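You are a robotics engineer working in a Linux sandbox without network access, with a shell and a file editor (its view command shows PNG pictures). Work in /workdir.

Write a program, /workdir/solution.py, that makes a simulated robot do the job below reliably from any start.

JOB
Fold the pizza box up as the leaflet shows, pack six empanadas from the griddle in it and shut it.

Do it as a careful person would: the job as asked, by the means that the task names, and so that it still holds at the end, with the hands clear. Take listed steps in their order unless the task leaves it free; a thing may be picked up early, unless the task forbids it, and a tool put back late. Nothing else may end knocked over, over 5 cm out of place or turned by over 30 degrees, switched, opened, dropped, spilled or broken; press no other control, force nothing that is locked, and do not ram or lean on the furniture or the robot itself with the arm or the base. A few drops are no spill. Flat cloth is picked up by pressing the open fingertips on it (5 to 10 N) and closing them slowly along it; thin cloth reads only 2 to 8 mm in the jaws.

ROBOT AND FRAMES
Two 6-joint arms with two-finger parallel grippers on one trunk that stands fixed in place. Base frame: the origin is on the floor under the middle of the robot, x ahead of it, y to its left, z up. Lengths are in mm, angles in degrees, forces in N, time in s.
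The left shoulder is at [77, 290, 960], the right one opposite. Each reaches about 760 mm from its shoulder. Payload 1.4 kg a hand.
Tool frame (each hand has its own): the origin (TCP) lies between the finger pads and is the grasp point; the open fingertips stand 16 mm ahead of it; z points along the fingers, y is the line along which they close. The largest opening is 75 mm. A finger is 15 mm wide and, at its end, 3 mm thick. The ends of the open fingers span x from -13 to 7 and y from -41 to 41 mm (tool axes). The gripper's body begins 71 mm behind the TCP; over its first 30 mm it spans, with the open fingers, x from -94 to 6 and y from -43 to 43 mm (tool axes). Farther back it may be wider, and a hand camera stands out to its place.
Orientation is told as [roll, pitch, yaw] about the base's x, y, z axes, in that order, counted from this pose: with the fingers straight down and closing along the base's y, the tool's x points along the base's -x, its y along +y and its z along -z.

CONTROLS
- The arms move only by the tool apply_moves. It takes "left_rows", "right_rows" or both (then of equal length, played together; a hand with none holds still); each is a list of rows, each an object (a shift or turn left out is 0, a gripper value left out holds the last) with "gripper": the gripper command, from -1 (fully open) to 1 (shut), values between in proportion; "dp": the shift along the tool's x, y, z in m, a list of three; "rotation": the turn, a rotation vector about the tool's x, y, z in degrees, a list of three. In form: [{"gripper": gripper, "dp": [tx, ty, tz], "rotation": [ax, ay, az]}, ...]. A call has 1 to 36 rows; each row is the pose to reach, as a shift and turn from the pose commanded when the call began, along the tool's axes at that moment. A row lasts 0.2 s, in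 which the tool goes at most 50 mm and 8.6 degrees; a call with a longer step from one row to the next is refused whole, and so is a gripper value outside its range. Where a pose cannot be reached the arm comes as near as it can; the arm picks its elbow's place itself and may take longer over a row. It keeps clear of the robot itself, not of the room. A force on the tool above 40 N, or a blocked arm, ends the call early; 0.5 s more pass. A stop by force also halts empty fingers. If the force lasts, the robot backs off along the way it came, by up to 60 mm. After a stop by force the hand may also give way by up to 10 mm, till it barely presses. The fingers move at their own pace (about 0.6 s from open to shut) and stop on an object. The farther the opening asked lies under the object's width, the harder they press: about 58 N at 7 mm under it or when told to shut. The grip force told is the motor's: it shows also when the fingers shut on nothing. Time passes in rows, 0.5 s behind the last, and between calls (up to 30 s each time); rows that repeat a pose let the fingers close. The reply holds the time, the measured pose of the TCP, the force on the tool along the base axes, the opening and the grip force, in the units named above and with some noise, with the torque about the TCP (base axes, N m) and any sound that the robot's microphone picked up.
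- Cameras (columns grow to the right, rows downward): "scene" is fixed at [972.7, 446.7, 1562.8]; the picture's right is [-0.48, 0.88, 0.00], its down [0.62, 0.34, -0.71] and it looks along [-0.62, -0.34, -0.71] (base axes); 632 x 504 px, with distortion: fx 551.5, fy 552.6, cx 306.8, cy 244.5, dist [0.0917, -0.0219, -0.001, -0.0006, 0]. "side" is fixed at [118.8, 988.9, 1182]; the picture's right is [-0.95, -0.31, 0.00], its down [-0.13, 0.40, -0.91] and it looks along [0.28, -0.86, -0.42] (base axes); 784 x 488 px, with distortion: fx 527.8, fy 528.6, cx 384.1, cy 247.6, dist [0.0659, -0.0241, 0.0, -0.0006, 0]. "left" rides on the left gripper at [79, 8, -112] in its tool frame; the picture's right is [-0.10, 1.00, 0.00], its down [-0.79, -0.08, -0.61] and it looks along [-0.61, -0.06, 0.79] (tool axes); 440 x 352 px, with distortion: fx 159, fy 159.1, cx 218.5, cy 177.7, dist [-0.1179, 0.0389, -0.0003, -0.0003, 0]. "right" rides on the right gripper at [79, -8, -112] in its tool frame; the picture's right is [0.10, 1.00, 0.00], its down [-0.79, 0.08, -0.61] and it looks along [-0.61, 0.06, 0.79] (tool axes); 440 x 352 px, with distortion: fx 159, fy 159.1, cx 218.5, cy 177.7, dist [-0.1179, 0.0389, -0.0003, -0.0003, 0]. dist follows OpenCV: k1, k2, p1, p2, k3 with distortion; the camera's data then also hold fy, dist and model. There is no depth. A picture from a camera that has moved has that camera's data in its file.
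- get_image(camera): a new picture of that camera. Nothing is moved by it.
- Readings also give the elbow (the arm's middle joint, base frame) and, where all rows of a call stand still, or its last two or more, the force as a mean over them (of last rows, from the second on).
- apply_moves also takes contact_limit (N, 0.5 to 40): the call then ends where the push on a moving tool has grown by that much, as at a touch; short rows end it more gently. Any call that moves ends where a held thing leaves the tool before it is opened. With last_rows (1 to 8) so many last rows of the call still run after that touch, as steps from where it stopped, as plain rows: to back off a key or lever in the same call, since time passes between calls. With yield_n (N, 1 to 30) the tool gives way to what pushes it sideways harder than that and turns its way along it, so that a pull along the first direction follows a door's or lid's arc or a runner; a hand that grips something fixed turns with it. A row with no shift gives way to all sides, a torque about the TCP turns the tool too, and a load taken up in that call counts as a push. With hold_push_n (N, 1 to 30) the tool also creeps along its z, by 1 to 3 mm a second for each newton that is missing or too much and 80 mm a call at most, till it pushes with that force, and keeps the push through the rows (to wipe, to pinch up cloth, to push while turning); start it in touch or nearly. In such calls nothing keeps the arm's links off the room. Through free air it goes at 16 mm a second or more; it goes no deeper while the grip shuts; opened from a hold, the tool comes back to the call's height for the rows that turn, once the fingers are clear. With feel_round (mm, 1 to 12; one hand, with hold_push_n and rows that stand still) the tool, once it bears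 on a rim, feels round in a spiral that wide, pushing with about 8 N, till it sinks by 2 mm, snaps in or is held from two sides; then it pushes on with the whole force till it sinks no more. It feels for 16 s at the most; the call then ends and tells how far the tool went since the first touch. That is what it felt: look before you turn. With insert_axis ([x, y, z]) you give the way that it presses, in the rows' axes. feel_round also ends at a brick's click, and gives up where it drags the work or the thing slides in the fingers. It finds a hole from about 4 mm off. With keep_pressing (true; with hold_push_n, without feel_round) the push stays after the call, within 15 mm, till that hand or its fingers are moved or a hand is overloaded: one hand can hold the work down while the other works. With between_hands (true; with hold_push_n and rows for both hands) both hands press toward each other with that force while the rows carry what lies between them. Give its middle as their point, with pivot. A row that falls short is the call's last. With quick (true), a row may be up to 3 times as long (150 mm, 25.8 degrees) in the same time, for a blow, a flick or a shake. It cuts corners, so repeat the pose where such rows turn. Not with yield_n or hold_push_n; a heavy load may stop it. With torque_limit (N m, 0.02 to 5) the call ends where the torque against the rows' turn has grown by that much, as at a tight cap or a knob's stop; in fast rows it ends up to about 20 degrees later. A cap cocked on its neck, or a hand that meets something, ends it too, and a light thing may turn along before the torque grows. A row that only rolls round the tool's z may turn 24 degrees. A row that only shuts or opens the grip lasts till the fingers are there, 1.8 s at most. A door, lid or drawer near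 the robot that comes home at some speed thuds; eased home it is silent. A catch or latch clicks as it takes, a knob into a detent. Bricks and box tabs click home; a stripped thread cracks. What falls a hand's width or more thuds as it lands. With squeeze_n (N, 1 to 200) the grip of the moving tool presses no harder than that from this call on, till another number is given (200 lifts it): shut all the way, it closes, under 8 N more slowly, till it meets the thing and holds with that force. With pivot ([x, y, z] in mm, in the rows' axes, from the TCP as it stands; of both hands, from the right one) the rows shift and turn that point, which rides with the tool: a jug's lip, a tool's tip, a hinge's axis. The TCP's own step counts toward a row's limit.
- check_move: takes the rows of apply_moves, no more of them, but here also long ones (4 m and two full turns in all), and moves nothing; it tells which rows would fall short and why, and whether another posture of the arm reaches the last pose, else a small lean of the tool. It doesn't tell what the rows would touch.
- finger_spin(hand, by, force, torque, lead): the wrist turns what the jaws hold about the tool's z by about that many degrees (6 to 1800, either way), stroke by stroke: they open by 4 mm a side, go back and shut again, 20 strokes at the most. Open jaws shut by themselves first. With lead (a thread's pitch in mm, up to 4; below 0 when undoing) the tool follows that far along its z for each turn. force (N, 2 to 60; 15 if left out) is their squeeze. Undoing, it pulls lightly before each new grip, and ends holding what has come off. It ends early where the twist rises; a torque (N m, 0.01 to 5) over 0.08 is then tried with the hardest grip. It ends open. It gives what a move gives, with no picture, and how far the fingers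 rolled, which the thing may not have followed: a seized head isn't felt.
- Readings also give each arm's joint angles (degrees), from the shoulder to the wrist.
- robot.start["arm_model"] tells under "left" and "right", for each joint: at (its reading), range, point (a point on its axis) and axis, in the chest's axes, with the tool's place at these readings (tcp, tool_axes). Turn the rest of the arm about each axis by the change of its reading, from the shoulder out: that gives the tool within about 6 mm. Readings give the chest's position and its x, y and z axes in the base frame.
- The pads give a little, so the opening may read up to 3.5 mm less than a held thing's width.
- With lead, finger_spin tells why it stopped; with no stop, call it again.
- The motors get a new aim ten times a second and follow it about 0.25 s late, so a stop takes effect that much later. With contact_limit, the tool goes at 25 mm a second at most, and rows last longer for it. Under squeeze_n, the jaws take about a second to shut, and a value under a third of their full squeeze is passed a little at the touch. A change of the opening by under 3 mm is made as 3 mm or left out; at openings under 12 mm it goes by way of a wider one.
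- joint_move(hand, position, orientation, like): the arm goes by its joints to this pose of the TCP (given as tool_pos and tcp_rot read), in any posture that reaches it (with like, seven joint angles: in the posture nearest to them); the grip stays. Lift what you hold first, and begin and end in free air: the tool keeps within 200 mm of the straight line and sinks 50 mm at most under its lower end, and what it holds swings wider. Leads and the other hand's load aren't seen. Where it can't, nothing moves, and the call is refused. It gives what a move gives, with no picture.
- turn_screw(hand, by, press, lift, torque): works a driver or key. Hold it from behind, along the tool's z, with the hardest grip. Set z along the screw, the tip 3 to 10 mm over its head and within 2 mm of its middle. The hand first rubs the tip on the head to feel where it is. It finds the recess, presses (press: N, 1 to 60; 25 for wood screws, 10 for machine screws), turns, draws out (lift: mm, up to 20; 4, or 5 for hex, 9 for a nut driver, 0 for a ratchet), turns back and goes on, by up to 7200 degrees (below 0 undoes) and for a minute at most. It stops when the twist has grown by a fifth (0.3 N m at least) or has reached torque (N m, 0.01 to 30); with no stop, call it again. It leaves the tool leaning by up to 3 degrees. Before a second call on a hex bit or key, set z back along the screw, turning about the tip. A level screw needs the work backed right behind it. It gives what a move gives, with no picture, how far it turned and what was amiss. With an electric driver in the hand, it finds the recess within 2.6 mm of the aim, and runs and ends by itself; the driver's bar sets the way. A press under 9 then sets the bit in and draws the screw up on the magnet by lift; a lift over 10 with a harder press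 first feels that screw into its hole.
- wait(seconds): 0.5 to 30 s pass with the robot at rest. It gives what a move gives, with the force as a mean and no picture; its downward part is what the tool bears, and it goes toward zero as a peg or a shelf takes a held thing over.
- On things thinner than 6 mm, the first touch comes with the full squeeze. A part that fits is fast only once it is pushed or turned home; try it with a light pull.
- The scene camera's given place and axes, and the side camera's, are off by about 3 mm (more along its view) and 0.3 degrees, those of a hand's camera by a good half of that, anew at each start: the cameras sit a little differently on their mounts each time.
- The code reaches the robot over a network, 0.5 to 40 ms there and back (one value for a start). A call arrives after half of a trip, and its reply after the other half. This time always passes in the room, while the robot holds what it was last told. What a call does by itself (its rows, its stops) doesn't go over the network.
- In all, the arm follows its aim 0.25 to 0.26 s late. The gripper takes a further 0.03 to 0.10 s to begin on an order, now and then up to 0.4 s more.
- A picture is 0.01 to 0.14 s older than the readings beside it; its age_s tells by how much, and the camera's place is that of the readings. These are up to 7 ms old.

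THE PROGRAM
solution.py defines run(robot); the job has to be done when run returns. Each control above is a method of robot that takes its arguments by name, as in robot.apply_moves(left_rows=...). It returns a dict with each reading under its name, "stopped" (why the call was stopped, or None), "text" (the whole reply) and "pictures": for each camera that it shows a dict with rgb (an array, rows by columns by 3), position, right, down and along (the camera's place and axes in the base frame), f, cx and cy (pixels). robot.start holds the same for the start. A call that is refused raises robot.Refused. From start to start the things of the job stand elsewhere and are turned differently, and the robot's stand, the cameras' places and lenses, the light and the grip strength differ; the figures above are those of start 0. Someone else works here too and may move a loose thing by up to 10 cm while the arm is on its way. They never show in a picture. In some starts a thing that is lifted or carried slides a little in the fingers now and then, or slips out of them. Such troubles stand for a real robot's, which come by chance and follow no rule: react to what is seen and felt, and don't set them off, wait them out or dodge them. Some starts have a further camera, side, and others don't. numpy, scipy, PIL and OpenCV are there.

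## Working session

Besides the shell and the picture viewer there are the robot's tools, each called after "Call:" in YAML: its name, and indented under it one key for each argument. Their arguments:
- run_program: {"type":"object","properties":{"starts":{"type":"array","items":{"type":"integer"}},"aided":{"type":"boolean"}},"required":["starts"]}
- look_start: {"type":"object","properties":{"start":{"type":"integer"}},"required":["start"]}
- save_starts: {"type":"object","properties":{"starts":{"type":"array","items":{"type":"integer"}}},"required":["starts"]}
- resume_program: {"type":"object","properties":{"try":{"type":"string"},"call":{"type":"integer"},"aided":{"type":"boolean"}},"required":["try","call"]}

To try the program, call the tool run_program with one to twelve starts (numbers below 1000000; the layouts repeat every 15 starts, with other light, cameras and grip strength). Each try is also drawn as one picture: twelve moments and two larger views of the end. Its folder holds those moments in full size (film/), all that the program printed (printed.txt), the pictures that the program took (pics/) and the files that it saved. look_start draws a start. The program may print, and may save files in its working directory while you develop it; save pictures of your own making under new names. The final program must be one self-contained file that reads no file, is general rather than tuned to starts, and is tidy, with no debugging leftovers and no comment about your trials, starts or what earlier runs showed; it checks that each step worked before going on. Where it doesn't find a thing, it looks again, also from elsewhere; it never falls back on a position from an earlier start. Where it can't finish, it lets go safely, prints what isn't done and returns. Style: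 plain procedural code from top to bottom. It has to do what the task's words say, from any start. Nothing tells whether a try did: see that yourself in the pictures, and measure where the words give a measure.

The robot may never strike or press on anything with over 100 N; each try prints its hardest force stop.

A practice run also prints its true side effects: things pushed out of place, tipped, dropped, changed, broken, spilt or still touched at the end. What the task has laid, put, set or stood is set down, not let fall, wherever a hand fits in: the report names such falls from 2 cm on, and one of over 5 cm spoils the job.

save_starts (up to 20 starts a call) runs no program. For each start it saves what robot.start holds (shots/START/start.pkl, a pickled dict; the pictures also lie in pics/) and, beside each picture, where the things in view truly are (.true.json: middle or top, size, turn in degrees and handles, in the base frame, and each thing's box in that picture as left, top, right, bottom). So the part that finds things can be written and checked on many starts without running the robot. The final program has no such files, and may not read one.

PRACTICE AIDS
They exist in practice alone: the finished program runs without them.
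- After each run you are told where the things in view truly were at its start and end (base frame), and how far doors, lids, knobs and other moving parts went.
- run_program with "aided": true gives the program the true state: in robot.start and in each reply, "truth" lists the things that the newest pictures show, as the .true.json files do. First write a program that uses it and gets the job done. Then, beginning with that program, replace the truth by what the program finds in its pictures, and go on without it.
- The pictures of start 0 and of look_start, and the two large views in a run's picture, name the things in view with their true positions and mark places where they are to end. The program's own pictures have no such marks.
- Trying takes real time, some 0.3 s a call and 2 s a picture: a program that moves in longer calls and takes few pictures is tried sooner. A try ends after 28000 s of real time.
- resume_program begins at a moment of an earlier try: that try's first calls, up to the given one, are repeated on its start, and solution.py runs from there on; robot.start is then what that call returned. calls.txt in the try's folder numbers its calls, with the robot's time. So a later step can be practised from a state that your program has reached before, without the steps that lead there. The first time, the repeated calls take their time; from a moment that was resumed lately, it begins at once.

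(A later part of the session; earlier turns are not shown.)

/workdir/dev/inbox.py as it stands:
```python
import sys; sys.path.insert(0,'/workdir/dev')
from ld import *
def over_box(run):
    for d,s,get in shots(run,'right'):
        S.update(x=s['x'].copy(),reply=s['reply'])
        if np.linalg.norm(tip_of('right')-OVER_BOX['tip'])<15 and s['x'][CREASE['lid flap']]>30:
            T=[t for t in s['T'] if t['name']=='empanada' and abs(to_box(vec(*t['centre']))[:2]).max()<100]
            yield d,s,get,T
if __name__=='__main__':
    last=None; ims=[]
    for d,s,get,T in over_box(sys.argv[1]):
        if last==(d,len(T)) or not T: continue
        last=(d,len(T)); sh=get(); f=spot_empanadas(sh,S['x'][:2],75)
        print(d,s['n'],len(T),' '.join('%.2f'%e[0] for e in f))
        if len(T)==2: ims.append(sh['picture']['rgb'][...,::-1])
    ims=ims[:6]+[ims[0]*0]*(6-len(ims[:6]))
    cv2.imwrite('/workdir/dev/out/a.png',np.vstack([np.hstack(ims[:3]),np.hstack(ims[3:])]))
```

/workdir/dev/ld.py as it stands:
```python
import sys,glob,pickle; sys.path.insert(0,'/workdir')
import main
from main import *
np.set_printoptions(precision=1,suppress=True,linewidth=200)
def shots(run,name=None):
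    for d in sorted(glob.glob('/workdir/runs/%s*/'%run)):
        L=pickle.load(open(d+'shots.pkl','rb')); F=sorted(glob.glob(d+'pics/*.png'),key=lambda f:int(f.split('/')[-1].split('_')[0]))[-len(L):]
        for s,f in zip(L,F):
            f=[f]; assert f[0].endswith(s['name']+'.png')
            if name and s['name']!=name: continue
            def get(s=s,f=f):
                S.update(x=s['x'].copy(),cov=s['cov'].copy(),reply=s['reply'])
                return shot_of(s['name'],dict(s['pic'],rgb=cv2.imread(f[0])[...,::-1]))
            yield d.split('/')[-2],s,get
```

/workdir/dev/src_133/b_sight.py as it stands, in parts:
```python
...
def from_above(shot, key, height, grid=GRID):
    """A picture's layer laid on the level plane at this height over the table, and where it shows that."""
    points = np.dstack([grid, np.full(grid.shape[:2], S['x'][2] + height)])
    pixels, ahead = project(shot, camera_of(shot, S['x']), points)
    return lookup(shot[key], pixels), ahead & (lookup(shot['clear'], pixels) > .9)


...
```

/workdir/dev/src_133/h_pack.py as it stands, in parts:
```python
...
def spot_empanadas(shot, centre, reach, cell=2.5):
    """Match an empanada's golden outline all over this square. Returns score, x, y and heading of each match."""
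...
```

```bash
cd /workdir; cat src/c_motion.py; cat src/z_run.py
```

```text
# ---------------------------------------------------------------- moving

def at(tip, R, w=None, finger=0, ask=None, push=(0, 0, 0), other=(0, 0, 0)):
    """A waypoint in the box frame: this finger's tip (0: the middle) at opening w, bearing on what
    it touches with push, and the other finger with other. ask is the opening ordered, if not w."""
    return dict(tip=np.array(tip, float), R=R, w=w, finger=finger, ask=w if ask is None else ask,
                push=np.array(push, float), other=np.array(other, float))


def landing(way):
    """Waypoints that come down slowly onto this one, so that the touch is no blow."""
    return [dict(way, tip=way['tip'] + height * UP, push=0 * UP, other=0 * UP) for height in (15, 8, 4, 1, -2)] + [way]


def joints_for(hand, way):
    """The joint readings at a waypoint, and the lag that makes its forces."""
    c, B = box_frame()
    R = B @ way['R']
    near, far = (R @ [0, s * way['finger'] * (way['w'] or 0) / 2, TIP] for s in (1, -1))
    q = inverse(hand, *reading_for(hand, c + B @ way['tip'] - near, R))
    push, other = B @ way['push'], B @ way['other']
    return q, lag_for(hand, q, push + other, (np.cross(near, push) + np.cross(far, other)) / 1000)


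def reaches(hand, *ways, spare=2):
    """Whether the joints have some degrees to spare there, and the hand's camera stays off its shoulder."""
    for way in ways:
        q = joints_for(hand, way)[0]
        p, R = forward(hand, q)
        if room(q) <= spare or np.linalg.norm((p + R @ CAMERA - SHOULDER[hand])[:2]) < 120:
            return False
    return True


def aim_at(hand, way, extra):
    q, lag = joints_for(hand, way)
    if room(q) < -4:
        raise Trouble('out of reach of the %s arm' % hand)
    lag = lag + extra
    lag *= min(1, MOST_LAG / max(abs(lag).max(), 1e-6))
    return (*forward(hand, np.clip(q + lag, LOW, HIGH)), way['ask'])


def in_steps(start, aims, step, turn):
    rows, (p0, R0) = [], start
    for p, R, ask in aims:
        swing = turn_of(R0.T @ R)
        n = int(max(1, np.ceil(np.linalg.norm(p - p0) / step), np.ceil(np.linalg.norm(swing) / turn)))
        rows += [(p0 + (p - p0) * i / n, R0 @ turned(swing * i / n), ask) for i in range(1, n + 1)]
        p0, R0 = p, R
    return rows


def row_from(start, p, R, ask):
    row = dict(dp=(start[1].T @ (p - start[0]) / 1000).tolist(), rotation=turn_of(start[1].T @ R).tolist())
    if ask is not None:
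        row['gripper'] = float(np.clip(1 - ask / 37.5, -1, 1))
    return row


def call(control, **arguments):
    """Use a control of the robot. Returns why it stopped early, if it did."""
    try:
        reply = S['reply'] = getattr(S['robot'], control)(**arguments)
    except S['robot'].Refused as refusal:
        return 'refused: %s' % refusal
    S['clicks'] += sum(line.count('click') for line in reply['text'].split('\n') if 'heard' in line)
    return reply['stopped'] or ('a move fell short' if 'out of reach' in reply['text'] else None)


def take_aim(hand, p, R):
    """A stop leaves it unknown where a loaded hand is aimed, so give it its aim outright."""
    angles = Rotation.from_matrix(R @ FINGERS_DOWN).as_euler('xyz', degrees=True)
    for _ in range(3):
        if not call('joint_move', hand=hand, position=p.tolist(), orientation=angles.tolist(),
                    like=S['reply'][hand + '_joint angles']):
            S['aim'][hand] = p, R
            return
    S['aim'][hand] = read_pose(hand)


def play(aims, step=30, turn=7, carry_on=lambda: True, **options):
    """Drive the hands through their aims. Card that slips from the pads stops a call: carry on."""
    paths = {hand: in_steps(S['aim'][hand], aims[hand], step, turn) for hand in aims}
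    count, done, slips = max(map(len, paths.values())), 0, 0
    paths = {hand: path + path[-1:] * (count - len(path)) for hand, path in paths.items()}
    while done < count:
        rows = {hand + '_rows': [row_from(S['aim'][hand], *row) for row in path[done:done + 36]]
                for hand, path in paths.items()}
        stopped = call('apply_moves', **rows, **options)
        if not stopped:
            done = min(count, done + 36)
            S['aim'].update({hand: path[done - 1][:2] for hand, path in paths.items()})
        elif 'left the tool' in stopped and carry_on() and slips < 8:
            row = re.search(r'row (\d+)', stopped)
            slips, done = slips + 1, min(count, done + (int(row.group(1)) if row else 36)) - 1
            for hand in sorted(HANDS, key=paths.__contains__):
                take_aim(hand, *(paths[hand][done][:2] if hand in paths else S['aim'][hand]))
        else:
            S['aim'].update({hand: read_pose(hand) for hand in HANDS})
            raise Trouble(stopped)


def move(hand, *ways, **options):
    play({hand: [aim_at(hand, way, 0) for way in ways]}, **options)


def press_on(hand, way, gain=.5, **options):
    """Move against a load of unknown size, adding the lag that earlier such moves have left."""
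    play({hand: [aim_at(hand, way, S['lag'])]}, **options)
    behind = joints_for(hand, way)[0] - inverse(hand, *read_pose(hand))
    S['lag'] = np.clip(S['lag'] + gain * behind, -MOST_LAG, MOST_LAG)
    return tip_of(hand, way['finger']) - way['tip']


def set_jaws(hand, w):
    play({hand: [(*S['aim'][hand], w)]})


def dwell(seconds):
    call('wait', seconds=seconds)


def travel(hand, way, **options):
    """Go straight through free air, turning the hand the way round that its joints allow."""
    p0, R0 = S['aim'][hand]
    p1, R1, ask = aim_at(hand, way, 0)
    q0, q1, aims = inverse(hand, p0, R0), inverse(hand, p1, R1), []
    n = int(max(1, np.ceil(np.linalg.norm(p1 - p0) / 40), np.ceil(abs(q1 - q0).max() / 6.5)))
    for s in np.arange(1, n + 1) / n:
        q = inverse(hand, p0 + (p1 - p0) * s, forward(hand, q0 + (q1 - q0) * s)[1])
        aims.append((*forward(hand, np.clip(q, LOW, HIGH)), ask))
    play({hand: aims + aims[-1:]}, step=48, turn=8.4, **options)


def travel_if_free(hand, way):
    """Go there as far as reach and the other arm allow."""
    try:
        if reaches(hand, way):
            travel(hand, way)
    except Trouble:
        take_aim(hand, *read_pose(hand))


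def in_room(p, R, w=None, **more):
    """A waypoint given in the base frame."""
    return at(to_box(np.array(p, float)), box_frame()[1].T @ R, w, **more)


def leaning(hand, tip, lean, heading):
    """Tool axes in the box frame, the fingers leaning away from the shoulder to reach farther."""
    d = np.array(tip, float) - to_box(SHOULDER[hand])
    away = atan(d[1], d[0])
    return rz(away) @ ry(-lean) @ rz(heading - away) @ FINGERS_DOWN


def parked(hand):
    return in_room((270, -SIGN[hand] * 450, S['x'][2] + 230), ori(0, 0, -10), 75)


def park(hand):
    travel(hand, parked(hand))


def in_jaws(hand):
    """Whether the shut jaws hold card."""
    return 1 < opening(hand) < 8



# ---------------------------------------------------------------- the job

def begin(robot):
    S.clear()
    S.update(robot=robot, reply=robot.start, x=np.zeros(len(SPREAD)), cov=np.diag(SPREAD ** 2), clicks=0, swung=False,
             worked=set(), locked=[], unsure=[], tried=[], lag=np.zeros(6), seen=np.zeros(MAP_SIZE), bare=np.zeros(MAP_SIZE))
    S['aim'] = {hand: read_pose(hand) for hand in HANDS}
    S['x'][2] = ROUGH_TABLE


def persist(step):
    """Where a step goes wrong, take the hands away and go on with it from what is seen then."""
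    for _ in range(3):
        try:
            return step()
        except Trouble:
            back_off()
            for hand in HANDS * 2:
                travel_if_free(hand, parked(hand))
    step()


def run(robot):
    begin(robot)
    steps = [(find_blank, 'finding the flat box'), (survey, 'looking over the table'), (fold_sides, 'folding up the sides'),
             (to_work_place, 'placing the box'), (fold_ears, 'folding in the ears'), (fold_front, 'locking the front wall'),
             (level_wall_top, 'pressing its top level'), (fold_lid_flaps, "folding up the lid's flaps"),
             (pack, 'packing the empanadas'), (shut_lid, 'shutting the lid')]
    for done, (step, _) in enumerate(steps):
        try:
            persist(step)
        except Trouble as trouble:
            back_off()
            print('Stopped: %s. Not done: %s.' % (trouble, ', '.join(name for _, name in steps[done:])))
            return
    print('The box is folded, holds six empanadas and is shut.')
```

```bash
cd /workdir; cat src/b_sight.py; sed -n 1,140p src/d_survey.py
```

```text
# ---------------------------------------------------------------- what is estimated
# One Kalman filter holds the box's pose, its creases' angles, the arms' errors and the errors of
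# the cameras' mounts. Every picture of the box improves all of them.

def layout():
    """Each part's slice of the state, and the spread of all before anything is seen."""
    arm = [2] * 6 + [.1, .1, .8, .8] + [4] * 3 + [.5] * 3 + [1.3] * 3 + [.2] * 3
    parts = {'box': [8, 8, 8, 1.5], 'creases': [.2] * len(CREASES), 'left': arm, 'right': arm,
             'scene': [3] * 3 + [.3] * 3, 'side': [3] * 3 + [.3] * 3,
             'shake': [.6] * 3 + [.15] * 3 + [.3]}
    ends = np.cumsum([len(part) for part in parts.values()])
    slices = {name: slice(end - len(parts[name]), end) for name, end in zip(parts, ends)}
    return slices, np.concatenate(list(parts.values()))


PART, SPREAD = layout()
CREASE = {name: PART['creases'].start + i for i, name in enumerate(CREASES)}
ROUGH_TABLE = 740


def angle(name):
    return S['x'][CREASE[name]]


def box_frame(x=None):
    x = S['x'] if x is None else x
    return x[:3], rz(x[3])


def to_box(p):
    c, R = box_frame()
    return (p - c) @ R


def believe(index, value, spread):
    """Forget what was known of these entries of the state and start from this."""
    index = np.arange(len(SPREAD))[index]
    S['x'][index] = value
    S['cov'][index, :] = S['cov'][:, index] = 0
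    S['cov'][index, index] = np.square(spread)


def true_pose(hand, p, R, x=None):
    """Where the tool is when it reads p, R: from the joints' offsets, their sag and the arm's seat."""
    e = (S['x'] if x is None else x)[PART[hand]]
    q = inverse(hand, p, R)
    _, _, points, axes = links(hand, q)
    middles = np.vstack([(points[1:4] + points[2:5]) / 2, points[4] + 70 * R[:, 2]])
    weights = np.outer(vec(1.3, 1, .8, .9) * 9.81e-3, DOWN)
    loads = [np.cross(middles[k:] - points[k + 1], weights[k:]).sum(0) @ axes[k + 1] for k in range(4)]
    p, R = forward(hand, q + e[:6] + np.r_[0, loads * e[6:10], 0])
    seat = turned(e[13:16])
    return seat @ (p - SHOULDER[hand]) + SHOULDER[hand] + e[10:13], seat @ R


def reading_for(hand, p, R):
    """What the tool must read to be truly at p, R."""
    a, A = p, R
    for _ in range(3):
        b, B = true_pose(hand, a, A)
        a, A = a + p - b, R @ B.T @ A
    return a, A


def read_pose(hand):
    reply = S['reply']
    R = Rotation.from_euler('xyz', reply[hand + '_tcp_rot'], degrees=True).as_matrix() @ FINGERS_DOWN
    return np.array(reply[hand + '_tool_pos'], float), R


def opening(hand):
    return S['reply'][hand + '_gripper_width']


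def tip_of(hand, finger=0):
    """A fingertip (1 or -1), or the middle between both, in the box frame."""
    p, R = true_pose(hand, *read_pose(hand))
    return to_box(p + R @ [0, finger * opening(hand) / 2, TIP])


def panel_frames(x):
    """For each panel, the turn and shift that take it from the flat blank to where it is."""
    c, R = box_frame(x)
    frames = {'base': (R, c + UP * CARD / 2)}
    for name in CREASES:
        parent, point, axis, _ = PANELS[name]
        fold, p = turned(vec(*axis, 0) * x[CREASE[name]]), vec(*point, 0)
        R, t = frames[parent]
        frames[name] = (R @ fold, t + R @ (p - fold @ p))
    return frames


# ---------------------------------------------------------------- pictures

def shot_of(name, picture):
    """A picture, with how white and how brown its pixels are and where the own hand hides the view."""
    rgb = picture['rgb'].astype(np.float32)
    shot = dict(name=name, picture=picture, rgb=rgb, white=rgb[..., 2] - .4 * rgb[..., 0],
                brown=1 - (rgb[..., 2] + 8) / (rgb[..., 0] + 8), clear=np.ones(rgb.shape[:2], np.float32))
    u, _, vt = np.linalg.svd(np.c_[picture['right'], picture['down'], picture['along']])
    shot['told'] = (np.array(picture['position'], float), u @ vt)
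    if name in HANDS:
        p, R = shot['tool'] = read_pose(name)
        w = opening(name) / 2
        outline = [(x, s * y, z) for s in (-1, 1) for x, y, z in
                   ((10, w + 7, 20), (-10, w + 7, 20), (10, w + 32, -55), (10, 50, -60), (10, 60, -100), (0, 45, -140))]
        pixels, _ = project(shot, shot['told'], p + np.array(outline) @ R.T)
        cv2.fillConvexPoly(shot['clear'], cv2.convexHull(np.clip(pixels, -999, 999).astype(np.int32)), 0)
    shot['clear'][:3] = shot['clear'][-3:] = shot['clear'][:, :3] = shot['clear'][:, -3:] = 0
    return shot


def snap(name):
    return shot_of(name, S['robot'].get_image(camera=name)['pictures'][name])


def camera_of(shot, x):
    """The camera's true place and axes."""
    name, (c, A) = shot['name'], shot['told']
    e = x[PART[name]][-6:]
    if name in HANDS:
        (p0, R0), (p, R) = shot['tool'], true_pose(name, *shot['tool'], x)
        c, A = p + R @ (R0.T @ (c - p0) + e[:3]), R @ turned(e[3:]) @ R0.T @ A
    else:
        c, A = c + e[:3], turned(e[3:]) @ A
    shake = x[PART['shake']]
    return c + shake[:3], turned(shake[3:6]) @ A


def project(shot, camera, points):
    """Pixels of these points, and which of them lie before the lens."""
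    picture = shot['picture']
    d = (points - camera[0]) @ camera[1]
    depth = np.maximum(d[..., 2], 1)
    x, y = d[..., 0] / depth, d[..., 1] / depth
    ahead = x * x + y * y < 4.8
    r2 = np.minimum(x * x + y * y, 4.8)
    k1, k2, p1, p2, k3 = picture.get('dist', [0] * 5)
    k = 1 + r2 * (k1 + r2 * (k2 + r2 * k3))
    column = picture['f'] * (x * k + 2 * p1 * x * y + p2 * (r2 + 2 * x * x)) + picture['cx']
    row = picture.get('fy', picture['f']) * (y * k + p1 * (r2 + 2 * y * y) + 2 * p2 * x * y) + picture['cy']
    return np.stack([column, row], -1), ahead & (d[..., 2] > 1)


def lookup(image, pixels):
    grid = np.clip(pixels, -9, 9999).astype(np.float32)
    if grid.size == 0:
        return np.zeros(grid.shape[:-1])
    if grid.ndim == 2:
        return cv2.remap(image, grid[None], None, cv2.INTER_LINEAR)[0]
    return cv2.remap(image, grid, None, cv2.INTER_LINEAR)


def cast(frames, eye, rays):
    """How far each ray gets, whether it ends on white card, and on which panel and plane."""
    reach, white, struck = np.full(len(rays), 1e9), np.zeros(len(rays), bool), np.full((len(rays), 2), -1)
    for index, name in enumerate(NAMES):
        (R, t), (planes, whites, _) = frames[name], SLABS[name]
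        normals = planes[:, :3] @ R.T
        slope = rays @ normals.T
        way = (planes[:, 3] - normals @ (eye - t)) / np.where(abs(slope) < 1e-9, 1e-9, slope)
        entries = np.where(slope < 0, way, -1e9)
        plane, entry = entries.argmax(1), entries.max(1)
        hit = (entry < np.where(slope < 0, 1e9, way).min(1)) & (entry > 0) & (entry < reach)
        reach[hit], white[hit] = entry[hit], whites[plane[hit]]
        struck[hit, 0], struck[hit, 1] = index, plane[hit]
    return reach, white, struck


def outline_in(shot, x, panels, camera=None):
    """Rim points where the picture should show white card beside a cut edge or the table."""
    camera, frames = camera or camera_of(shot, x), panel_frames(x)
    crease = RIM[:, 7].astype(int)
    bent = (crease == 0) | (x[PART['creases']][crease - 1] > 25)
    rim = RIM[bent & np.isin(RIM[:, 6], [NAMES.index(name) for name in panels])]
    panel = rim[:, 6].astype(int)
    R, t = (np.array([frames[name][k] for name in NAMES])[panel] for k in (0, 1))
    points, along = np.einsum('nij,nj->ni', R, rim[:, :3]) + t, np.einsum('nij,nj->ni', R, rim[:, 3:6])
    pixels, ahead = project(shot, camera, points)
    keep = ahead & (lookup(shot['clear'], pixels) > .9)
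    rim, panel, points, along, pixels = rim[keep], panel[keep], points[keep], along[keep], pixels[keep]
    distance = np.linalg.norm(points - camera[0], axis=1)
    ray = unit(points - camera[0])
    across = unit(np.cross(along, ray))
    beside = across * .8 / shot['picture']['f']
    reach, white, struck = cast(frames, camera[0], np.vstack([ray, ray + beside, ray - beside]))
    n = len(points)
    plus, minus = white[n:2 * n], white[2 * n:]
    face = np.where(plus[:, None], struck[n:2 * n], struck[2 * n:])
    far_rim = (face[:, 0] == panel) & (face[:, 1] == (rim[:, 2] > 0))
    keep = (reach[:n] > distance - 1.5) & (plus != minus) & ~far_rim & (abs((ray * along).sum(1)) < .96)
    across = np.where(plus[:, None], -across, across)
    tangent = unit(project(shot, camera, points + along)[0] - pixels)
    normal = np.c_[-tangent[:, 1], tangent[:, 0]]
    normal *= np.sign(((project(shot, camera, points + across)[0] - pixels) * normal).sum(1))[:, None]
    return dict(points=points[keep], along=along[keep], across=across[keep], pixels=pixels[keep],
                normal=normal[keep], panel=panel[keep])


def edges_near(shot, seen, span):
    """For each point: the offset of the best step from white to brown within span, and its height."""
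    offsets = np.arange(-span - 3, span + 3.01, .5)
    grid = seen['pixels'][:, None] + seen['normal'][:, None] * offsets[:, None]
    white, brown, clear = (lookup(shot[key], grid) for key in ('white', 'brown', 'clear'))
    step = white[:, 4:-8] - white[:, 8:-4]
    browner = np.maximum(brown[:, 8:-4], brown[:, 11:-1]) - brown[:, 1:-11]
    score = np.where((browner > .07) & (clear[:, 6:-6] > .9), step, 0) * (1 - .4 * (offsets[6:-6] / span) ** 2)
    k = np.clip(score.argmax(1), 1, step.shape[1] - 2)
    rows = np.arange(len(k))
    before, peak, after = step[rows, k - 1], step[rows, k], step[rows, k + 1]
    fine = np.clip(.5 * (before - after) / np.minimum(before - 2 * peak + after, -1e-6), -1, 1)
    found = (score[rows, k] > 0) & (peak >= before) & (peak >= after)
    return offsets[6:-6][k] + .5 * fine, np.where(found, peak, 0)


def sensitivity(shot, x, seen):
    """How far each point moves along its normal in the picture for each entry of the state."""
    camera, frames, points = camera_of(shot, x), panel_frames(x), seen['points']
    g = np.stack([((project(shot, camera, points + d)[0] - seen['pixels']) * seen['normal']).sum(1)
                  for d in np.eye(3) * .1], 1) / .1
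    H = np.zeros((len(points), len(x)))
    H[:, :3], H[:, 3] = g, np.radians((g * np.cross(UP, points - x[:3])).sum(1))
    for name in CREASES:
        (R, t), (_, point, axis, _) = frames[name], PANELS[name]
        moved = np.isin(seen['panel'], [NAMES.index(n) for n in carried_by(name)])
        swing = np.cross(R @ vec(*axis, 0), points - t - R @ vec(*point, 0))
        H[:, CREASE[name]] = moved * np.radians((g * swing).sum(1))
    by_camera = -np.c_[g, np.radians(np.cross(points - camera[0], g))]
    for i in range(PART[shot['name']].start, PART[shot['name']].stop):
        c, A = camera_of(shot, x + .01 * np.eye(len(x))[i])
        H[:, i] = by_camera @ np.r_[c - camera[0], turn_of(A @ camera[1].T)] / .01
    H[:, PART['shake']] = np.c_[by_camera, np.ones(len(points))]
    return H


def fit(shot, panels=NAMES):
    """Improve the state by one picture. Returns how many rim points were found, and of how many."""
    believe(PART['shake'], 0, SPREAD[PART['shake']])
    prior, information = S['x'].copy(), np.linalg.inv(S['cov'])
    x, cov, span = prior, S['cov'], None
    for settled in range(-6, 2):
        seen = outline_in(shot, x, panels)
        if len(seen['points']) < 8:
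            return 0, 0
        H = sensitivity(shot, x, seen)
        if span is None:
            span = np.clip(2.5 * np.percentile(np.sqrt(((H @ cov) * H).sum(1)), 80), 3, 26).round()
        offset, height = edges_near(shot, seen, span)
        weight, change, scale = (height > 10) / .8 ** 2, np.zeros(len(x)), max(.6, span / 6)
        miss = offset + .3 - x[-1]
        for softer in (3, 2, 1, 1):
            W = weight / (1 + ((miss - H @ change) / (softer * scale)) ** 2) / max(1, scale) ** 2
            cov = np.linalg.inv(information + H.T @ (W[:, None] * H))
            change = cov @ (H.T @ (W * miss) - information @ (x - prior))
        x = x + change
        found = (height > 10) & (abs(miss - H @ change) < 1.2)
        if span == 3 and abs(H @ change).max() < 1:
            break
        span = max(3, round(span * .6))
    hidden = ~found & (lookup(shot['rgb'][..., 0], seen['pixels'] - 3 * seen['normal']) < 55)
    found, of = int(found.sum()), int((~hidden).sum())
    if found >= .4 * of:
        S['x'], S['cov'] = x, cov
    believe(PART['shake'], 0, SPREAD[PART['shake']])
    return found, of


# ---------------------------------------------------------------- the table from above

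CELL, MAP_CORNER, MAP_SIZE = 2.5, vec(40, -620), (380, 560)
GRID = np.stack(np.meshgrid(*(MAP_CORNER[k] + CELL * np.arange(MAP_SIZE[k]) for k in (0, 1)), indexing='ij'), -1)


def from_above(shot, key, height, grid=GRID):
    """A picture's layer laid on the level plane at this height over the table, and where it shows that."""
    points = np.dstack([grid, np.full(grid.shape[:2], S['x'][2] + height)])
    pixels, ahead = project(shot, camera_of(shot, S['x']), points)
    return lookup(shot[key], pixels), ahead & (lookup(shot['clear'], pixels) > .9)


def on_map(image, points):
    cells = np.rint((points[..., :2] - MAP_CORNER) / CELL).astype(int)
    return image[np.clip(cells[..., 0], 0, MAP_SIZE[0] - 1), np.clip(cells[..., 1], 0, MAP_SIZE[1] - 1)]


def search_pose(shots, panels, reach, swing, step):
    """Try the box all over this range of places and turns, and believe the best."""
    x = S['x']
    line = np.arange(-reach, reach + .1, step)
    shifts = np.stack(np.meshgrid(line, line), -1).reshape(-1, 1, 2).astype(np.float32)
    turns = np.arange(-swing, swing + .1, step / 4)
    score = np.zeros((len(turns), len(shifts)))
    for shot in shots:
        white, shown = from_above(shot, 'white', CARD)
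        white = cv2.GaussianBlur(np.clip(white, 0, 70), None, .5 * step / CELL)
        white[~shown] = np.nan
        eye = camera_of(shot, x)[0]
        seen = outline_in(shot, x, panels)
        level = np.flatnonzero(abs(seen['along'][:, 2]) < .3)
        level = level[::1 + len(level) // 110]
        if len(level) == 0:
            continue
        points, out = seen['points'][level], np.cross(UP, seen['along'][level])
        out *= np.sign(((project(shot, (eye, camera_of(shot, x)[1]), points + out)[0] - seen['pixels'][level])
                        * seen['normal'][level]).sum(1))[:, None]
        parallax = ((eye[2] - x[2] - CARD) / np.maximum(eye[2] - points[:, 2], 20))[:, None]
        for i, turn in enumerate(turns):
            centred = (points - x[:3]) @ rz(turn).T + x[:3] - eye
            spots = eye[:2] + (centred[:, :2] + shifts) * parallax
            aside = step * (out @ rz(turn).T)[:, :2]
            drop = on_map(white, spots - aside) - on_map(white, spots + aside)
            score[i] += np.nansum(np.clip(drop, -20, 40) - 6, 1)
    score -= 40 * (np.linalg.norm(shifts[:, 0], axis=1) / reach + abs(turns)[:, None] / swing)
    i, k = np.unravel_index(score.argmax(), score.shape)
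    believe([0, 1, 3], np.r_[x[:2] + shifts[k, 0], x[3] + turns[i]], [step * .6, step * .6, step / 6])


def search_crease(shots, name, low, high, panels):
    """Try a crease at every angle of this range, and believe the best."""
    x, cameras = S['x'].copy(), [camera_of(shot, S['x']) for shot in shots]
    angles, scores = np.arange(low, high + .1, 2.5), []
    for a in angles:
        x[CREASE[name]], score = a, 0
        for shot, camera in zip(shots, cameras):
            seen = outline_in(shot, x, panels, camera)
            if len(seen['points']):
                offset, height = edges_near(shot, seen, 3)
                score += (np.clip(height / 25, 0, 1) * np.exp(-(offset / 2) ** 2) - .3).sum()
        scores.append(score)
    believe(CREASE[name], angles[np.argmax(scores)], 3)
    return max(scores)



# ---------------------------------------------------------------- looking

def note_clear_table(shot):
    """Count for each spot of the table how often it was seen, and how often as bare wood."""
    (brown, shown), red = from_above(shot, 'brown', 0), from_above(shot, 'rgb', 0)[0][..., 0]
    eye = camera_of(shot, S['x'])[0]
    shown &= np.linalg.norm(GRID - eye[:2], axis=-1) < 1.5 * (eye[2] - S['x'][2])
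    wood = shown & (brown > .36)
    if wood.any():  # the griddle is darker; so is the floor close by, but that is as brown as the table
        wood &= (red > .68 * np.median(red[wood])) | (brown > np.median(brown[wood]) - .1) & (GRID[..., 0] < 470)
    card = np.zeros(MAP_SIZE, np.uint8)
    for name, (R, t) in panel_frames(S['x']).items():
        corners = np.c_[PANELS[name][3], np.zeros(len(PANELS[name][3]))] @ R.T + t
        cv2.fillConvexPoly(card, np.rint((corners[:, 1::-1] - MAP_CORNER[::-1]) / CELL).astype(np.int32), 1)
    S['seen'] += shown
    S['bare'] += wood | shown & (cv2.dilate(card, np.ones((5, 5))) > 0)


def find_blank():
    """Search the first pictures for the flat blank, and look again if they don't show it."""
    shots = [shot_of(name, picture) for name, picture in S['reply']['pictures'].items()]
    S['fixed'] = [shot['name'] for shot in shots if shot['name'] not in HANDS]
    for attempt in range(3):
        fixed = [shot for shot in shots if shot['name'] in S['fixed']]
        believe(slice(0, 4), (420, 150, ROUGH_TABLE, 0), SPREAD[:4])
        search_pose(fixed + shots[-1:] * (attempt > 0), NAMES, 240, 90, 12)
        search_pose(fixed, NAMES, 16, 5, 4)
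        found, of = np.sum([fit(shot) for shot in fixed], 0)
        if found > max(120, .45 * of):
            for shot in shots:
                if shot['name'] in HANDS:
                    fit(shot)
                note_clear_table(shot)
            S['near edge'] = outline_on_table()[:, 0].min()
            return
        travel('left', in_room((300, 200 + 150 * attempt, ROUGH_TABLE + 280), ori(), 75))
        shots = [snap(name) for name in S['fixed'] + ['left']]
    raise Trouble('the flat box was not found')


def outline_on_table():
    frames, panel = panel_frames(S['x']), RIM[::6, 6].astype(int)
    return np.array([frames[NAMES[k]][0] @ p + frames[NAMES[k]][1] for k, p in zip(panel, RIM[::6, :3])])


def recognise(shots, loose, reach):
    """Find the box within reach of where it is believed, and each loose crease within its range."""
    x, cov = S['x'].copy(), S['cov'].copy()
    for name in CREASES:
        cov[CREASE[name], CREASE[name]] += 4 ** 2 if angle(name) > 4 and name not in S['locked'] else .2 ** 2
    S['cov'] = cov.copy()
    panels = [name for name in NAMES if name not in S['unsure']]
    firm = [name for name in panels if not any(name in carried_by(crease) for crease in loose)]
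    if reach > 50:
        search_pose(shots, firm, reach, 36, 10)
    search_pose(shots, firm, min(reach, 50), min(reach, 50) / 4, 4)
    for shot in shots:
        fit(shot, firm)
    for name, (low, high) in loose.items():
        later = list(loose)[list(loose).index(name) + 1:]
        search_crease(shots, name, low, high,
                      [n for n in carried_by(name) if not any(n in carried_by(crease) for crease in later)])
    guess, index = S['x'], [0, 1, 3] + [CREASE[name] for name in loose]
    S['x'], S['cov'] = x.copy(), cov.copy()
    believe(index, guess[index], [3, 3, 1] + [3] * len(loose))
    found, of = np.sum([fit(shot, panels) for shot in shots], 0)
    if found > (max(90, .54 * of) if reach > 50 else max(45, .68 * of)):
        return True
    S['x'], S['cov'] = x, cov
    return False


def look(hand, views, loose={}, reach=30):
    """Look at the box from these places. If it is not where it was, look from higher up and search."""
    shots = []
    for view in views:
        if reaches(hand, view):
            travel(hand, view)
            shots.append(snap(hand))
    if shots and recognise(shots, loose, reach):
        return
    for attempt in range(2):
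        p, R = read_pose(hand)
        above = in_room((min(p[0], 400), p[1], max(p[2], S['x'][2] + 170 + 40 * attempt)), R)
        travel_if_free(hand, above)
        shots = shots[-2:] + [snap(name) for name in [hand] + S['fixed']]
        if recognise(shots[-1 - len(S['fixed']):], loose, 130) or recognise(shots, loose, 130):
            return
    raise Trouble('the box was lost from sight')


def view_of(target, R, w=None):
    """A place from which the hand's camera has this point in the middle of its free view."""
    return at(np.array(target) + R @ vec(-15, 0, -75), R, w)


def calibrate(hand, views):
    """Look at the box from many postures, so that the arm's errors become known."""
    good = 0
    for view in views:
        if reaches(hand, view):
            travel(hand, view)
            shot = snap(hand)
            found, of = fit(shot)
            if found < .5 * of:
                look(hand, [view])
            elif hand == 'left':
                note_clear_table(shot)
            good += found > max(40, .6 * of)
    if good < 4:
        raise Trouble('the %s hand does not see the box well' % hand)


def views_over_blank():
    c, B = box_frame()
    for v, z, heading, roll, pitch in (
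            (0, 150, 0, 0, 0), (-120, 100, 0, 0, -20), (-60, 100, -55, 0, -20), (-130, 110, -90, 0, 0),
            (40, 100, -90, 25, -5), (100, 100, -90, -25, 0), (260, 90, -80, 0, -5), (330, 110, -30, 0, -25),
            (350, 100, 0, 35, -20), (270, 100, 0, -35, -15), (330, 110, 60, 0, 0), (130, 100, 55, 0, -15),
            (130, 90, 0, 0, 0)):
        p = c + B @ vec(0, v, z)
        yield in_room((np.clip(p[0] + 40 * cos(heading) - 20, 330, 430), p[1], p[2]), ori(heading, roll, pitch), 75)


def views_from_front():
    for tip, R in (((0, -200, 160), ori(0, 0, -15)), ((-40, -160, 120), ori(-30, 0, -15)),
                   ((20, -140, 110), ori(0, 40, -28)), ((20, -120, 120), ori(0, 0, -30)),
                   ((0, -100, 120), ori(50, 0, -35)), ((-50, -130, 110), ori(90, 15, -20)),
                   ((-40, -170, 130), ori(90, -15, 0)), ((0, -260, 110), ori(20, -10, -10)),
                   ((90, -280, 110), ori(0, 15, -30)), ((-20, -300, 110), ori(10, 25, 0))):
        yield at(tip, R, 75)


def map_space():
    """How far each spot of the table is from the leaflet and the griddle. Close by, the robot hides the table."""
    away = GRID[..., 0] > np.where(abs(GRID[..., 1] - 200) < 200, 470, 320)
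    taken = cv2.morphologyEx((away & (S['bare'] < .3 * S['seen'])).astype(np.uint8), cv2.MORPH_OPEN, np.ones((3, 3)))
    taken = cv2.morphologyEx(taken, cv2.MORPH_CLOSE, np.ones((27, 27)))
```

```bash
cd /workdir; ./lg 133_start87 "== pack" XXXX 170 | grep -v "^[0-9]* jaws" | head -90 | cut -c1-170
```

```text
== pack_one [-45. -49.] 62.0 
472 pack_one:1588 r[-126,-189,10][-125,-128,10] F[-1,0,-2] w62/0 
476 close_gently:1558 
477 carry_to:1569 r[-129,-182,71][-128,-141,71] F[3,2,3] w41/2 
479 carry_to:1571 r[-43,-70,11][-43,-29,11] F[-5,-3,-1] w41/2 
480 carry_to:1572 r[-45,-77,105][-45,-24,105] F[3,3,2] w52/0 box=(390,58,741,5,0)
>> look t870/1116 box 387,58,5 err [-3.  0. -0.]  
== pack_one [-45.    0.5] 
490 pack_one:1588 r[-134,-267,9][-124,-205,9] F[-2,0,-2] w62/0 
494 close_gently:1558 
499 close_gently:1558 
500 carry_to:1569 r[-137,-257,72][-131,-217,72] F[2,0,2] w41/3 
502 carry_to:1571 r[-43,-19,12][-43,22,13] F[-1,-1,-1] w41/3 
503 carry_to:1572 r[-46,-27,104][-46,25,104] F[-1,-1,1] w52/0 
>> look t899/1144 box 387,58,5 err [-3.  0. -0.]  
== pack_one [-45.    0.5] 62.0 
513 pack_one:1588 r[-23,-198,11][-14,-137,11] F[2,1,-3] w62/0 
517 close_gently:1558 
518 carry_to:1569 r[-24,-191,71][-18,-150,71] F[2,2,2] w41/2 
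520 carry_to:1571 r[-37,-17,27][-36,24,27] F[1,1,-8] w41/2 
521 carry_to:1572 r[-42,-27,105][-42,25,105] F[0,1,2] w52/0 
>> look t921/1167 box 388,57,5 err [-2. -1. -0.]  
== pack_one [-45.    0.5] 
531 pack_one:1588 r[-27,-276,9][-28,-214,9] F[1,0,-4] w62/0 
535 close_gently:1558 
540 close_gently:1558 
541 carry_to:1569 r[-29,-268,70][-29,-227,70] F[-2,0,3] w41/3 
543 carry_to:1571 r[-34,-2,33][-34,38,36] F[3,3,-9] w41/0 
544 carry_to:1572 r[-44,-27,105][-44,25,105] F[2,2,2] w52/0 
>> look t950/1200 box 388,58,5 err [-2. -0. -0.]  
== pack_one [-45. -49.] 62.0 
554 pack_one:1588 r[81,-202,10][81,-140,10] F[-3,0,-2] w62/0 
558 close_gently:1558 
559 carry_to:1569 r[77,-196,68][77,-155,67] F[6,3,3] w41/2 
561 carry_to:1571 r[-32,-61,32][-32,-20,33] F[1,0,-11] w41/2 
562 carry_to:1572 r[-43,-77,105][-43,-25,104] F[0,0,2] w52/0 
>> look t972/1232 box 388,58,5 err [-2. -0. -0.]  
== pack_one [-45. -49.] 
572 pack_one:1588 r[73,-282,10][80,-221,10] F[-2,0,-3] w62/0 
576 close_gently:1558 
581 close_gently:1558 
582 carry_to:1569 r[71,-273,69][76,-233,68] F[3,1,3] w41/3 
584 carry_to:1571 r[-35,-56,22][-36,-16,24] F[0,-1,-5] w40/0 
585 carry_to:1572 r[-45,-76,104][-45,-24,104] F[2,2,3] w52/0 box=(391,55,741,5,0) FW=90 WT=86 IW=93
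>> look t1000/1268 box 390,54,5 err [-1. -1.  0.] IW 90(93) 
>> look t1013/1285 box 388,55,5 err [-3.  0.  0.] IW 90(93) 
>> look t1025/1302 box 388,55,5 err [-3. -0.  0.] IW 90(93) 
>> look t1039/1319 box 389,55,5 err [-2. -0.  0.] IW 90(93) 
>> look t1052/1335 box 388,56,5 err [-3.  1.  0.]  
>> look t1066/1352 box 389,55,5 err [-2. -0.  0.]  
>> look t1079/1369 box 388,55,5 err [-3.  0.  0.]  
>> look t1093/1385 box 389,55,5 err [-2. -0.  0.]  
>> look t1106/1401 box 388,55,5 err [-3. -0.  0.]  
>> look t1121/1418 box 389,55,5 err [-2. -0.  0.]  
>> look t1133/1434 box 389,55,5 err [-2. -0.  0.]  
>> look t1147/1451 box 389,55,5 err [-2.  0.  0.]  
>> look t1160/1467 box 388,55,5 err [-3. -0.  0.]  
>> look t1174/1483 box 389,55,5 err [-2. -0.  0.] LF 55(58) 
>> look t1186/1498 box 388,55,5 err [-3. -0.  0.]  
>> look t1200/1514 box 389,55,5 err [-2. -0.  0.]  
>> look t1212/1528 box 389,55,5 err [-2.  0.  0.] WT 83(86) LF 55(58) 
>> look t1226/1543 box 389,55,5 err [-2. -0.  0.] WT 83(86) 
>> look t1238/1556 box 388,55,5 err [-3.  0.  0.] WT 82(86) 
>> look t1251/1572 box 388,55,5 err [-3.  0.  0.] WT 82(86) 
>> look t1263/1587 box 389,55,5 err [-2. -0.  0.] WT 82(86) 
>> look t1278/1604 box 389,55,5 err [-2. -0.  0.] WT 81(86) 
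>> look t1290/1620 box 389,55,5 err [-2.  0.  0.] WT 81(86) 
>> look t1305/1637 box 389,55,5 err [-2. -0.  0.] WT 81(86) LF 55(58) 
== back_off 
== bring_to [387.  58.   5.] 
>> look t1331/1664 box 388,56,5 err [-3.  1.  0.] WT 81(86) 
>> look t1344/1680 box 388,56,5 err [-3.  1.  0.] WT 80(86) LF 55(58) 
>> look t1357/1694 box 388,55,5 err [-3. -0.  0.] WT 80(86) 
>> look t1371/1710 box 388,55,5 err [-3.  0.  0.] WT 80(86) LF 55(58) 
>> look t1384/1727 box 388,55,5 err [-3.  0.  0.] WT 80(86) 
>> look t1398/1744 box 389,55,5 err [-2.  0.  0.] WT 79(86) 
>> look t1411/1759 box 389,55,5 err [-2. -0.  0.] WT 79(86) 
>> look t1425/1775 box 389,55,5 err [-2.  0.  0.] WT 79(86) LF 55(58) 
>> look t1437/1790 box 389,55,5 err [-2.  0.  0.] WT 79(86) 
>> look t1450/1806 box 388,55,5 err [-3.  0.  0.] WT 78(86) LF 55(58) 
>> look t1463/1821 box 388,55,5 err [-3.  0.  0.] WT 78(86) LF 55(58) 
>> look t1477/1839 box 389,55,5 err [-2. -0.  0.] WT 78(86) LF 55(58) 
>> look t1489/1854 box 389,55,5 err [-2. -0.  0.] WT 78(86) LF 55(58) 
>> look t1504/1871 box 389,55,5 err [-2.  0.  0.] WT 78(86) LF 55(58) 
>> look t1516/1887 box 390,55,5 err [-1.  0.  0.] WT 77(86) LF 55(58) 
>> look t1530/1903 box 389,55,5 err [-2.  0.  0.] WT 77(86) 
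>> look t1542/1917 box 388,55,5 err [-3.  0.  0.] WT 77(86) LF 55(58) 
>> look t1556/1936 box 389,55,5 err [-2. -0.  0.] WT 76(86) LF 55(58) 
>> look t1569/1952 box 388,55,5 err [-3.  0.  0.] WT 76(86) LF 55(58) 
>> look t1583/1969 box 389,55,5 err [-2. -0.  0.] WT 76(86) LF 55(58) 
```

```bash
cd /workdir; cat > dev/col.py <<'E'
import sys; sys.path.insert(0,'/workdir/dev')
from inbox import *
for run in sys.argv[1:]:
    seen=set()
    for d,s,get,T in over_box(run):
        if len(T)!=2 or d in seen: continue
        seen.add(d); sh=get()
        line=np.arange(-90,90.1,2.5); grid=np.stack(np.meshgrid(line,line,indexing='ij'),-1)@rz(S['x'][3])[:2,:2].T+S['x'][:2]
        rgb,shown=from_above(sh,'rgb',12,grid)
        dist=np.min([np.linalg.norm(grid-t['centre'][:2],axis=-1) for t in T],0)
        card=rgb[shown&(dist>55)]; emp=rgb[shown&(dist<14)]
        g=card[:,0]-card[:,2]
        print(d,'card',np.median(card,0),'R-B 10/50/90',np.percentile(g,[10,50,90]),'emp',np.median(emp,0), 'ratio card %.2f emp %.2f'%(np.median(card[:,2]/card[:,0]),np.median(emp[:,2]/emp[:,0])), ' '.join('%.2f'%e[0] for e in spot_empanadas(sh,S['x'][:2],75)))
E
python3 dev/col.py 133 129 124 119
```

```text
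133_start76 card [194.3 188.9 174.4] R-B 10/50/90 [ 9.1 16.8 28.9] emp [196.4 139.5  61.3] ratio card 0.91 emp 0.31 0.57 0.54
133_start78 card [225.3 213.3 196.7] R-B 10/50/90 [14.1 24.  38.1] emp [238.8 179.9  85.6] ratio card 0.89 emp 0.36 0.71 0.65
133_start79 card [147.2 138.9 117.1] R-B 10/50/90 [15.9 29.8 34.5] emp [170.5 120.8  54. ] ratio card 0.80 emp 0.32 0.57 0.49
133_start81 card [157.  141.9 120.5] R-B 10/50/90 [17.  32.6 39.7] emp [174.4 118.5  52. ] ratio card 0.79 emp 0.30 0.58 0.49
133_start82 card [203.3 195.2 181.9] R-B 10/50/90 [10.4 18.1 27.7] emp [210.3 154.4  70.2] ratio card 0.91 emp 0.34 0.67 0.61
133_start85 card [193.4 191.7 178.4] R-B 10/50/90 [ 1.  10.  22.5] emp [197.  151.9  72.5] ratio card 0.94 emp 0.37 0.64 0.57
133_start87 card [203.4 170.7 138.1] R-B 10/50/90 [45. 58. 68.] emp [217.2 140.9  57.2] ratio card 0.69 emp 0.26 0.49 0.37
133_start88 card [195.5 194.  181.5] R-B 10/50/90 [ 2.2 10.4 24.3] emp [200.5 152.2  72.4] ratio card 0.94 emp 0.36 0.63 0.57
133_start89 card [148.5 132.  101.2] R-B 10/50/90 [27.9 45.3 49.8] emp [161.5 105.9  38.5] ratio card 0.70 emp 0.24 0.49 0.48
133_start94 card [223.3 207.2 186.3] R-B 10/50/90 [20.5 36.5 43.7] emp [240.5 174.5  80.3] ratio card 0.84 emp 0.33 0.74 0.63
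133_start95 card [197.7 175.6 143.8] R-B 10/50/90 [33.5 48.  57.4] emp [209.5 137.8  56. ] ratio card 0.74 emp 0.27 0.53 0.53
129_start11 card [167.9 155.6 135.6] R-B 10/50/90 [14.3 26.8 35. ] emp [184.5 124.4  53.8] ratio card 0.84 emp 0.29 0.62 0.55
129_start4 card [174.5 156.6 127.1] R-B 10/50/90 [27.8 45.5 51.9] emp [197.1 135.7  56.8] ratio card 0.73 emp 0.29 0.57 0.54
129_start64 card [184.2 168.6 143.6] R-B 10/50/90 [22.5 39.8 46.9] emp [215.6 152.5  73.2] ratio card 0.78 emp 0.34 0.63 0.57
129_start75 card [210.  200.3 172.8] R-B 10/50/90 [19.6 30.2 40.9] emp [231.4 174.8  79.1] ratio card 0.84 emp 0.34 0.70 0.65
129_start77 card [173.1 175.4 151.2] R-B 10/50/90 [ 9.1 18.5 25.9] emp [187.5 139.9  61.1] ratio card 0.89 emp 0.32 0.64 0.50
129_start8 card [172.8 162.9 135. ] R-B 10/50/90 [21.3 31.1 39.9] emp [191.3 131.9  53.9] ratio card 0.80 emp 0.28 0.64 0.58
129_start80 card [163.8 154.8 131.5] R-B 10/50/90 [17. 26. 37.] emp [173.2 120.4  49.3] ratio card 0.82 emp 0.29 0.61 0.54
129_start84 card [201.7 185.5 162.1] R-B 10/50/90 [24.1 33.2 41.1] emp [212.  142.6  62.8] ratio card 0.83 emp 0.30 0.63 0.59
124_start0 card [177.1 170.4 155.6] R-B 10/50/90 [ 0.3 20.6 30.1] emp [205.1 150.5  72.3] ratio card 0.89 emp 0.35 0.65 0.58
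124_start11 card [161.9 149.8 130.2] R-B 10/50/90 [14.2 26.3 34.5] emp [182.5 122.1  53.2] ratio card 0.84 emp 0.29 0.55 0.40
124_start19 card [236.8 223.8 203.9] R-B 10/50/90 [14.4 30.9 47. ] emp [253.9 198.4  95.6] ratio card 0.87 emp 0.38 0.73 0.66
124_start34 card [200.3 199.5 195.3] R-B 10/50/90 [-8.   5.3 17.6] emp [224.9 183.8  95.1] ratio card 0.97 emp 0.42 0.72 0.62
124_start4 card [169.5 151.2 121.9] R-B 10/50/90 [28.2 45.  52.2] emp [191.6 130.1  53.9] ratio card 0.73 emp 0.28 0.54 0.53
124_start49 card [204.1 192.8 174.5] R-B 10/50/90 [14.  28.  36.5] emp [218.1 163.   75.1] ratio card 0.87 emp 0.35 0.72 0.58
124_start5 card [176.2 162.6 144.5] R-B 10/50/90 [12.  31.7 41. ] emp [200.7 134.6  62. ] ratio card 0.83 emp 0.31 0.61 0.55
124_start8 card [167.  157.7 131. ] R-B 10/50/90 [20.2 30.7 39.7] emp [187.8 132.6  54.7] ratio card 0.80 emp 0.29 0.65 0.58
119_start60 card [210.1 196.8 171.9] R-B 10/50/90 [17.3 28.1 41. ] emp [228.  166.1  74.6] ratio card 0.85 emp 0.33 0.72 0.62
119_start61 card [200.3 192.8 169.8] R-B 10/50/90 [18.  26.7 36.8] emp [205.5 142.2  58.1] ratio card 0.86 emp 0.28 0.65 0.58
119_start62 card [167.5 159.2 179.9] R-B 10/50/90 [-30.9 -13.8  -1. ] emp [182.3 128.1  72.1] ratio card 1.09 emp 0.40 0.60 0.50
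119_start63 card [161.4 144.8 120.2] R-B 10/50/90 [22.8 41.3 45.9] emp [174.9 117.4  48.9] ratio card 0.75 emp 0.28 0.61 0.50
119_start66 card [191.3 168.5 143.9] R-B 10/50/90 [19.4 40.5 50. ] emp [208.  139.1  62.2] ratio card 0.79 emp 0.30 0.63 0.56
119_start67 card [163.  149.1 132.7] R-B 10/50/90 [ 8.4 29.7 35.1] emp [185.9 125.6  58.3] ratio card 0.83 emp 0.32 0.58 0.52
119_start68 card [182.4 172.2 159.3] R-B 10/50/90 [ 5.8 18.  27.1] emp [192.8 140.8  67.7] ratio card 0.90 emp 0.35 0.62 0.54
119_start69 card [211.8 207.6 192.4] R-B 10/50/90 [ 6.3 15.4 29.4] emp [216.1 155.7  69.2] ratio card 0.92 emp 0.32 0.66 0.60
119_start70 card [185.  171.5 145.4] R-B 10/50/90 [21.1 32.7 41.3] emp [189.5 128.4  52.1] ratio card 0.81 emp 0.28 0.62 0.52
119_start72 card [170.8 163.7 142.5] R-B 10/50/90 [15.7 21.6 31. ] emp [183.7 135.9  59.9] ratio card 0.86 emp 0.33 0.64 0.55
119_start73 card [205.6 185.6 151.6] R-B 10/50/90 [34.5 50.8 57.7] emp [222.  151.   61.8] ratio card 0.75 emp 0.28 0.57 0.57
119_start74 card [221.1 211.9 197.9] R-B 10/50/90 [ 9.4 17.8 31.1] emp [231.2 168.9  78.8] ratio card 0.92 emp 0.34 0.73 0.63
```

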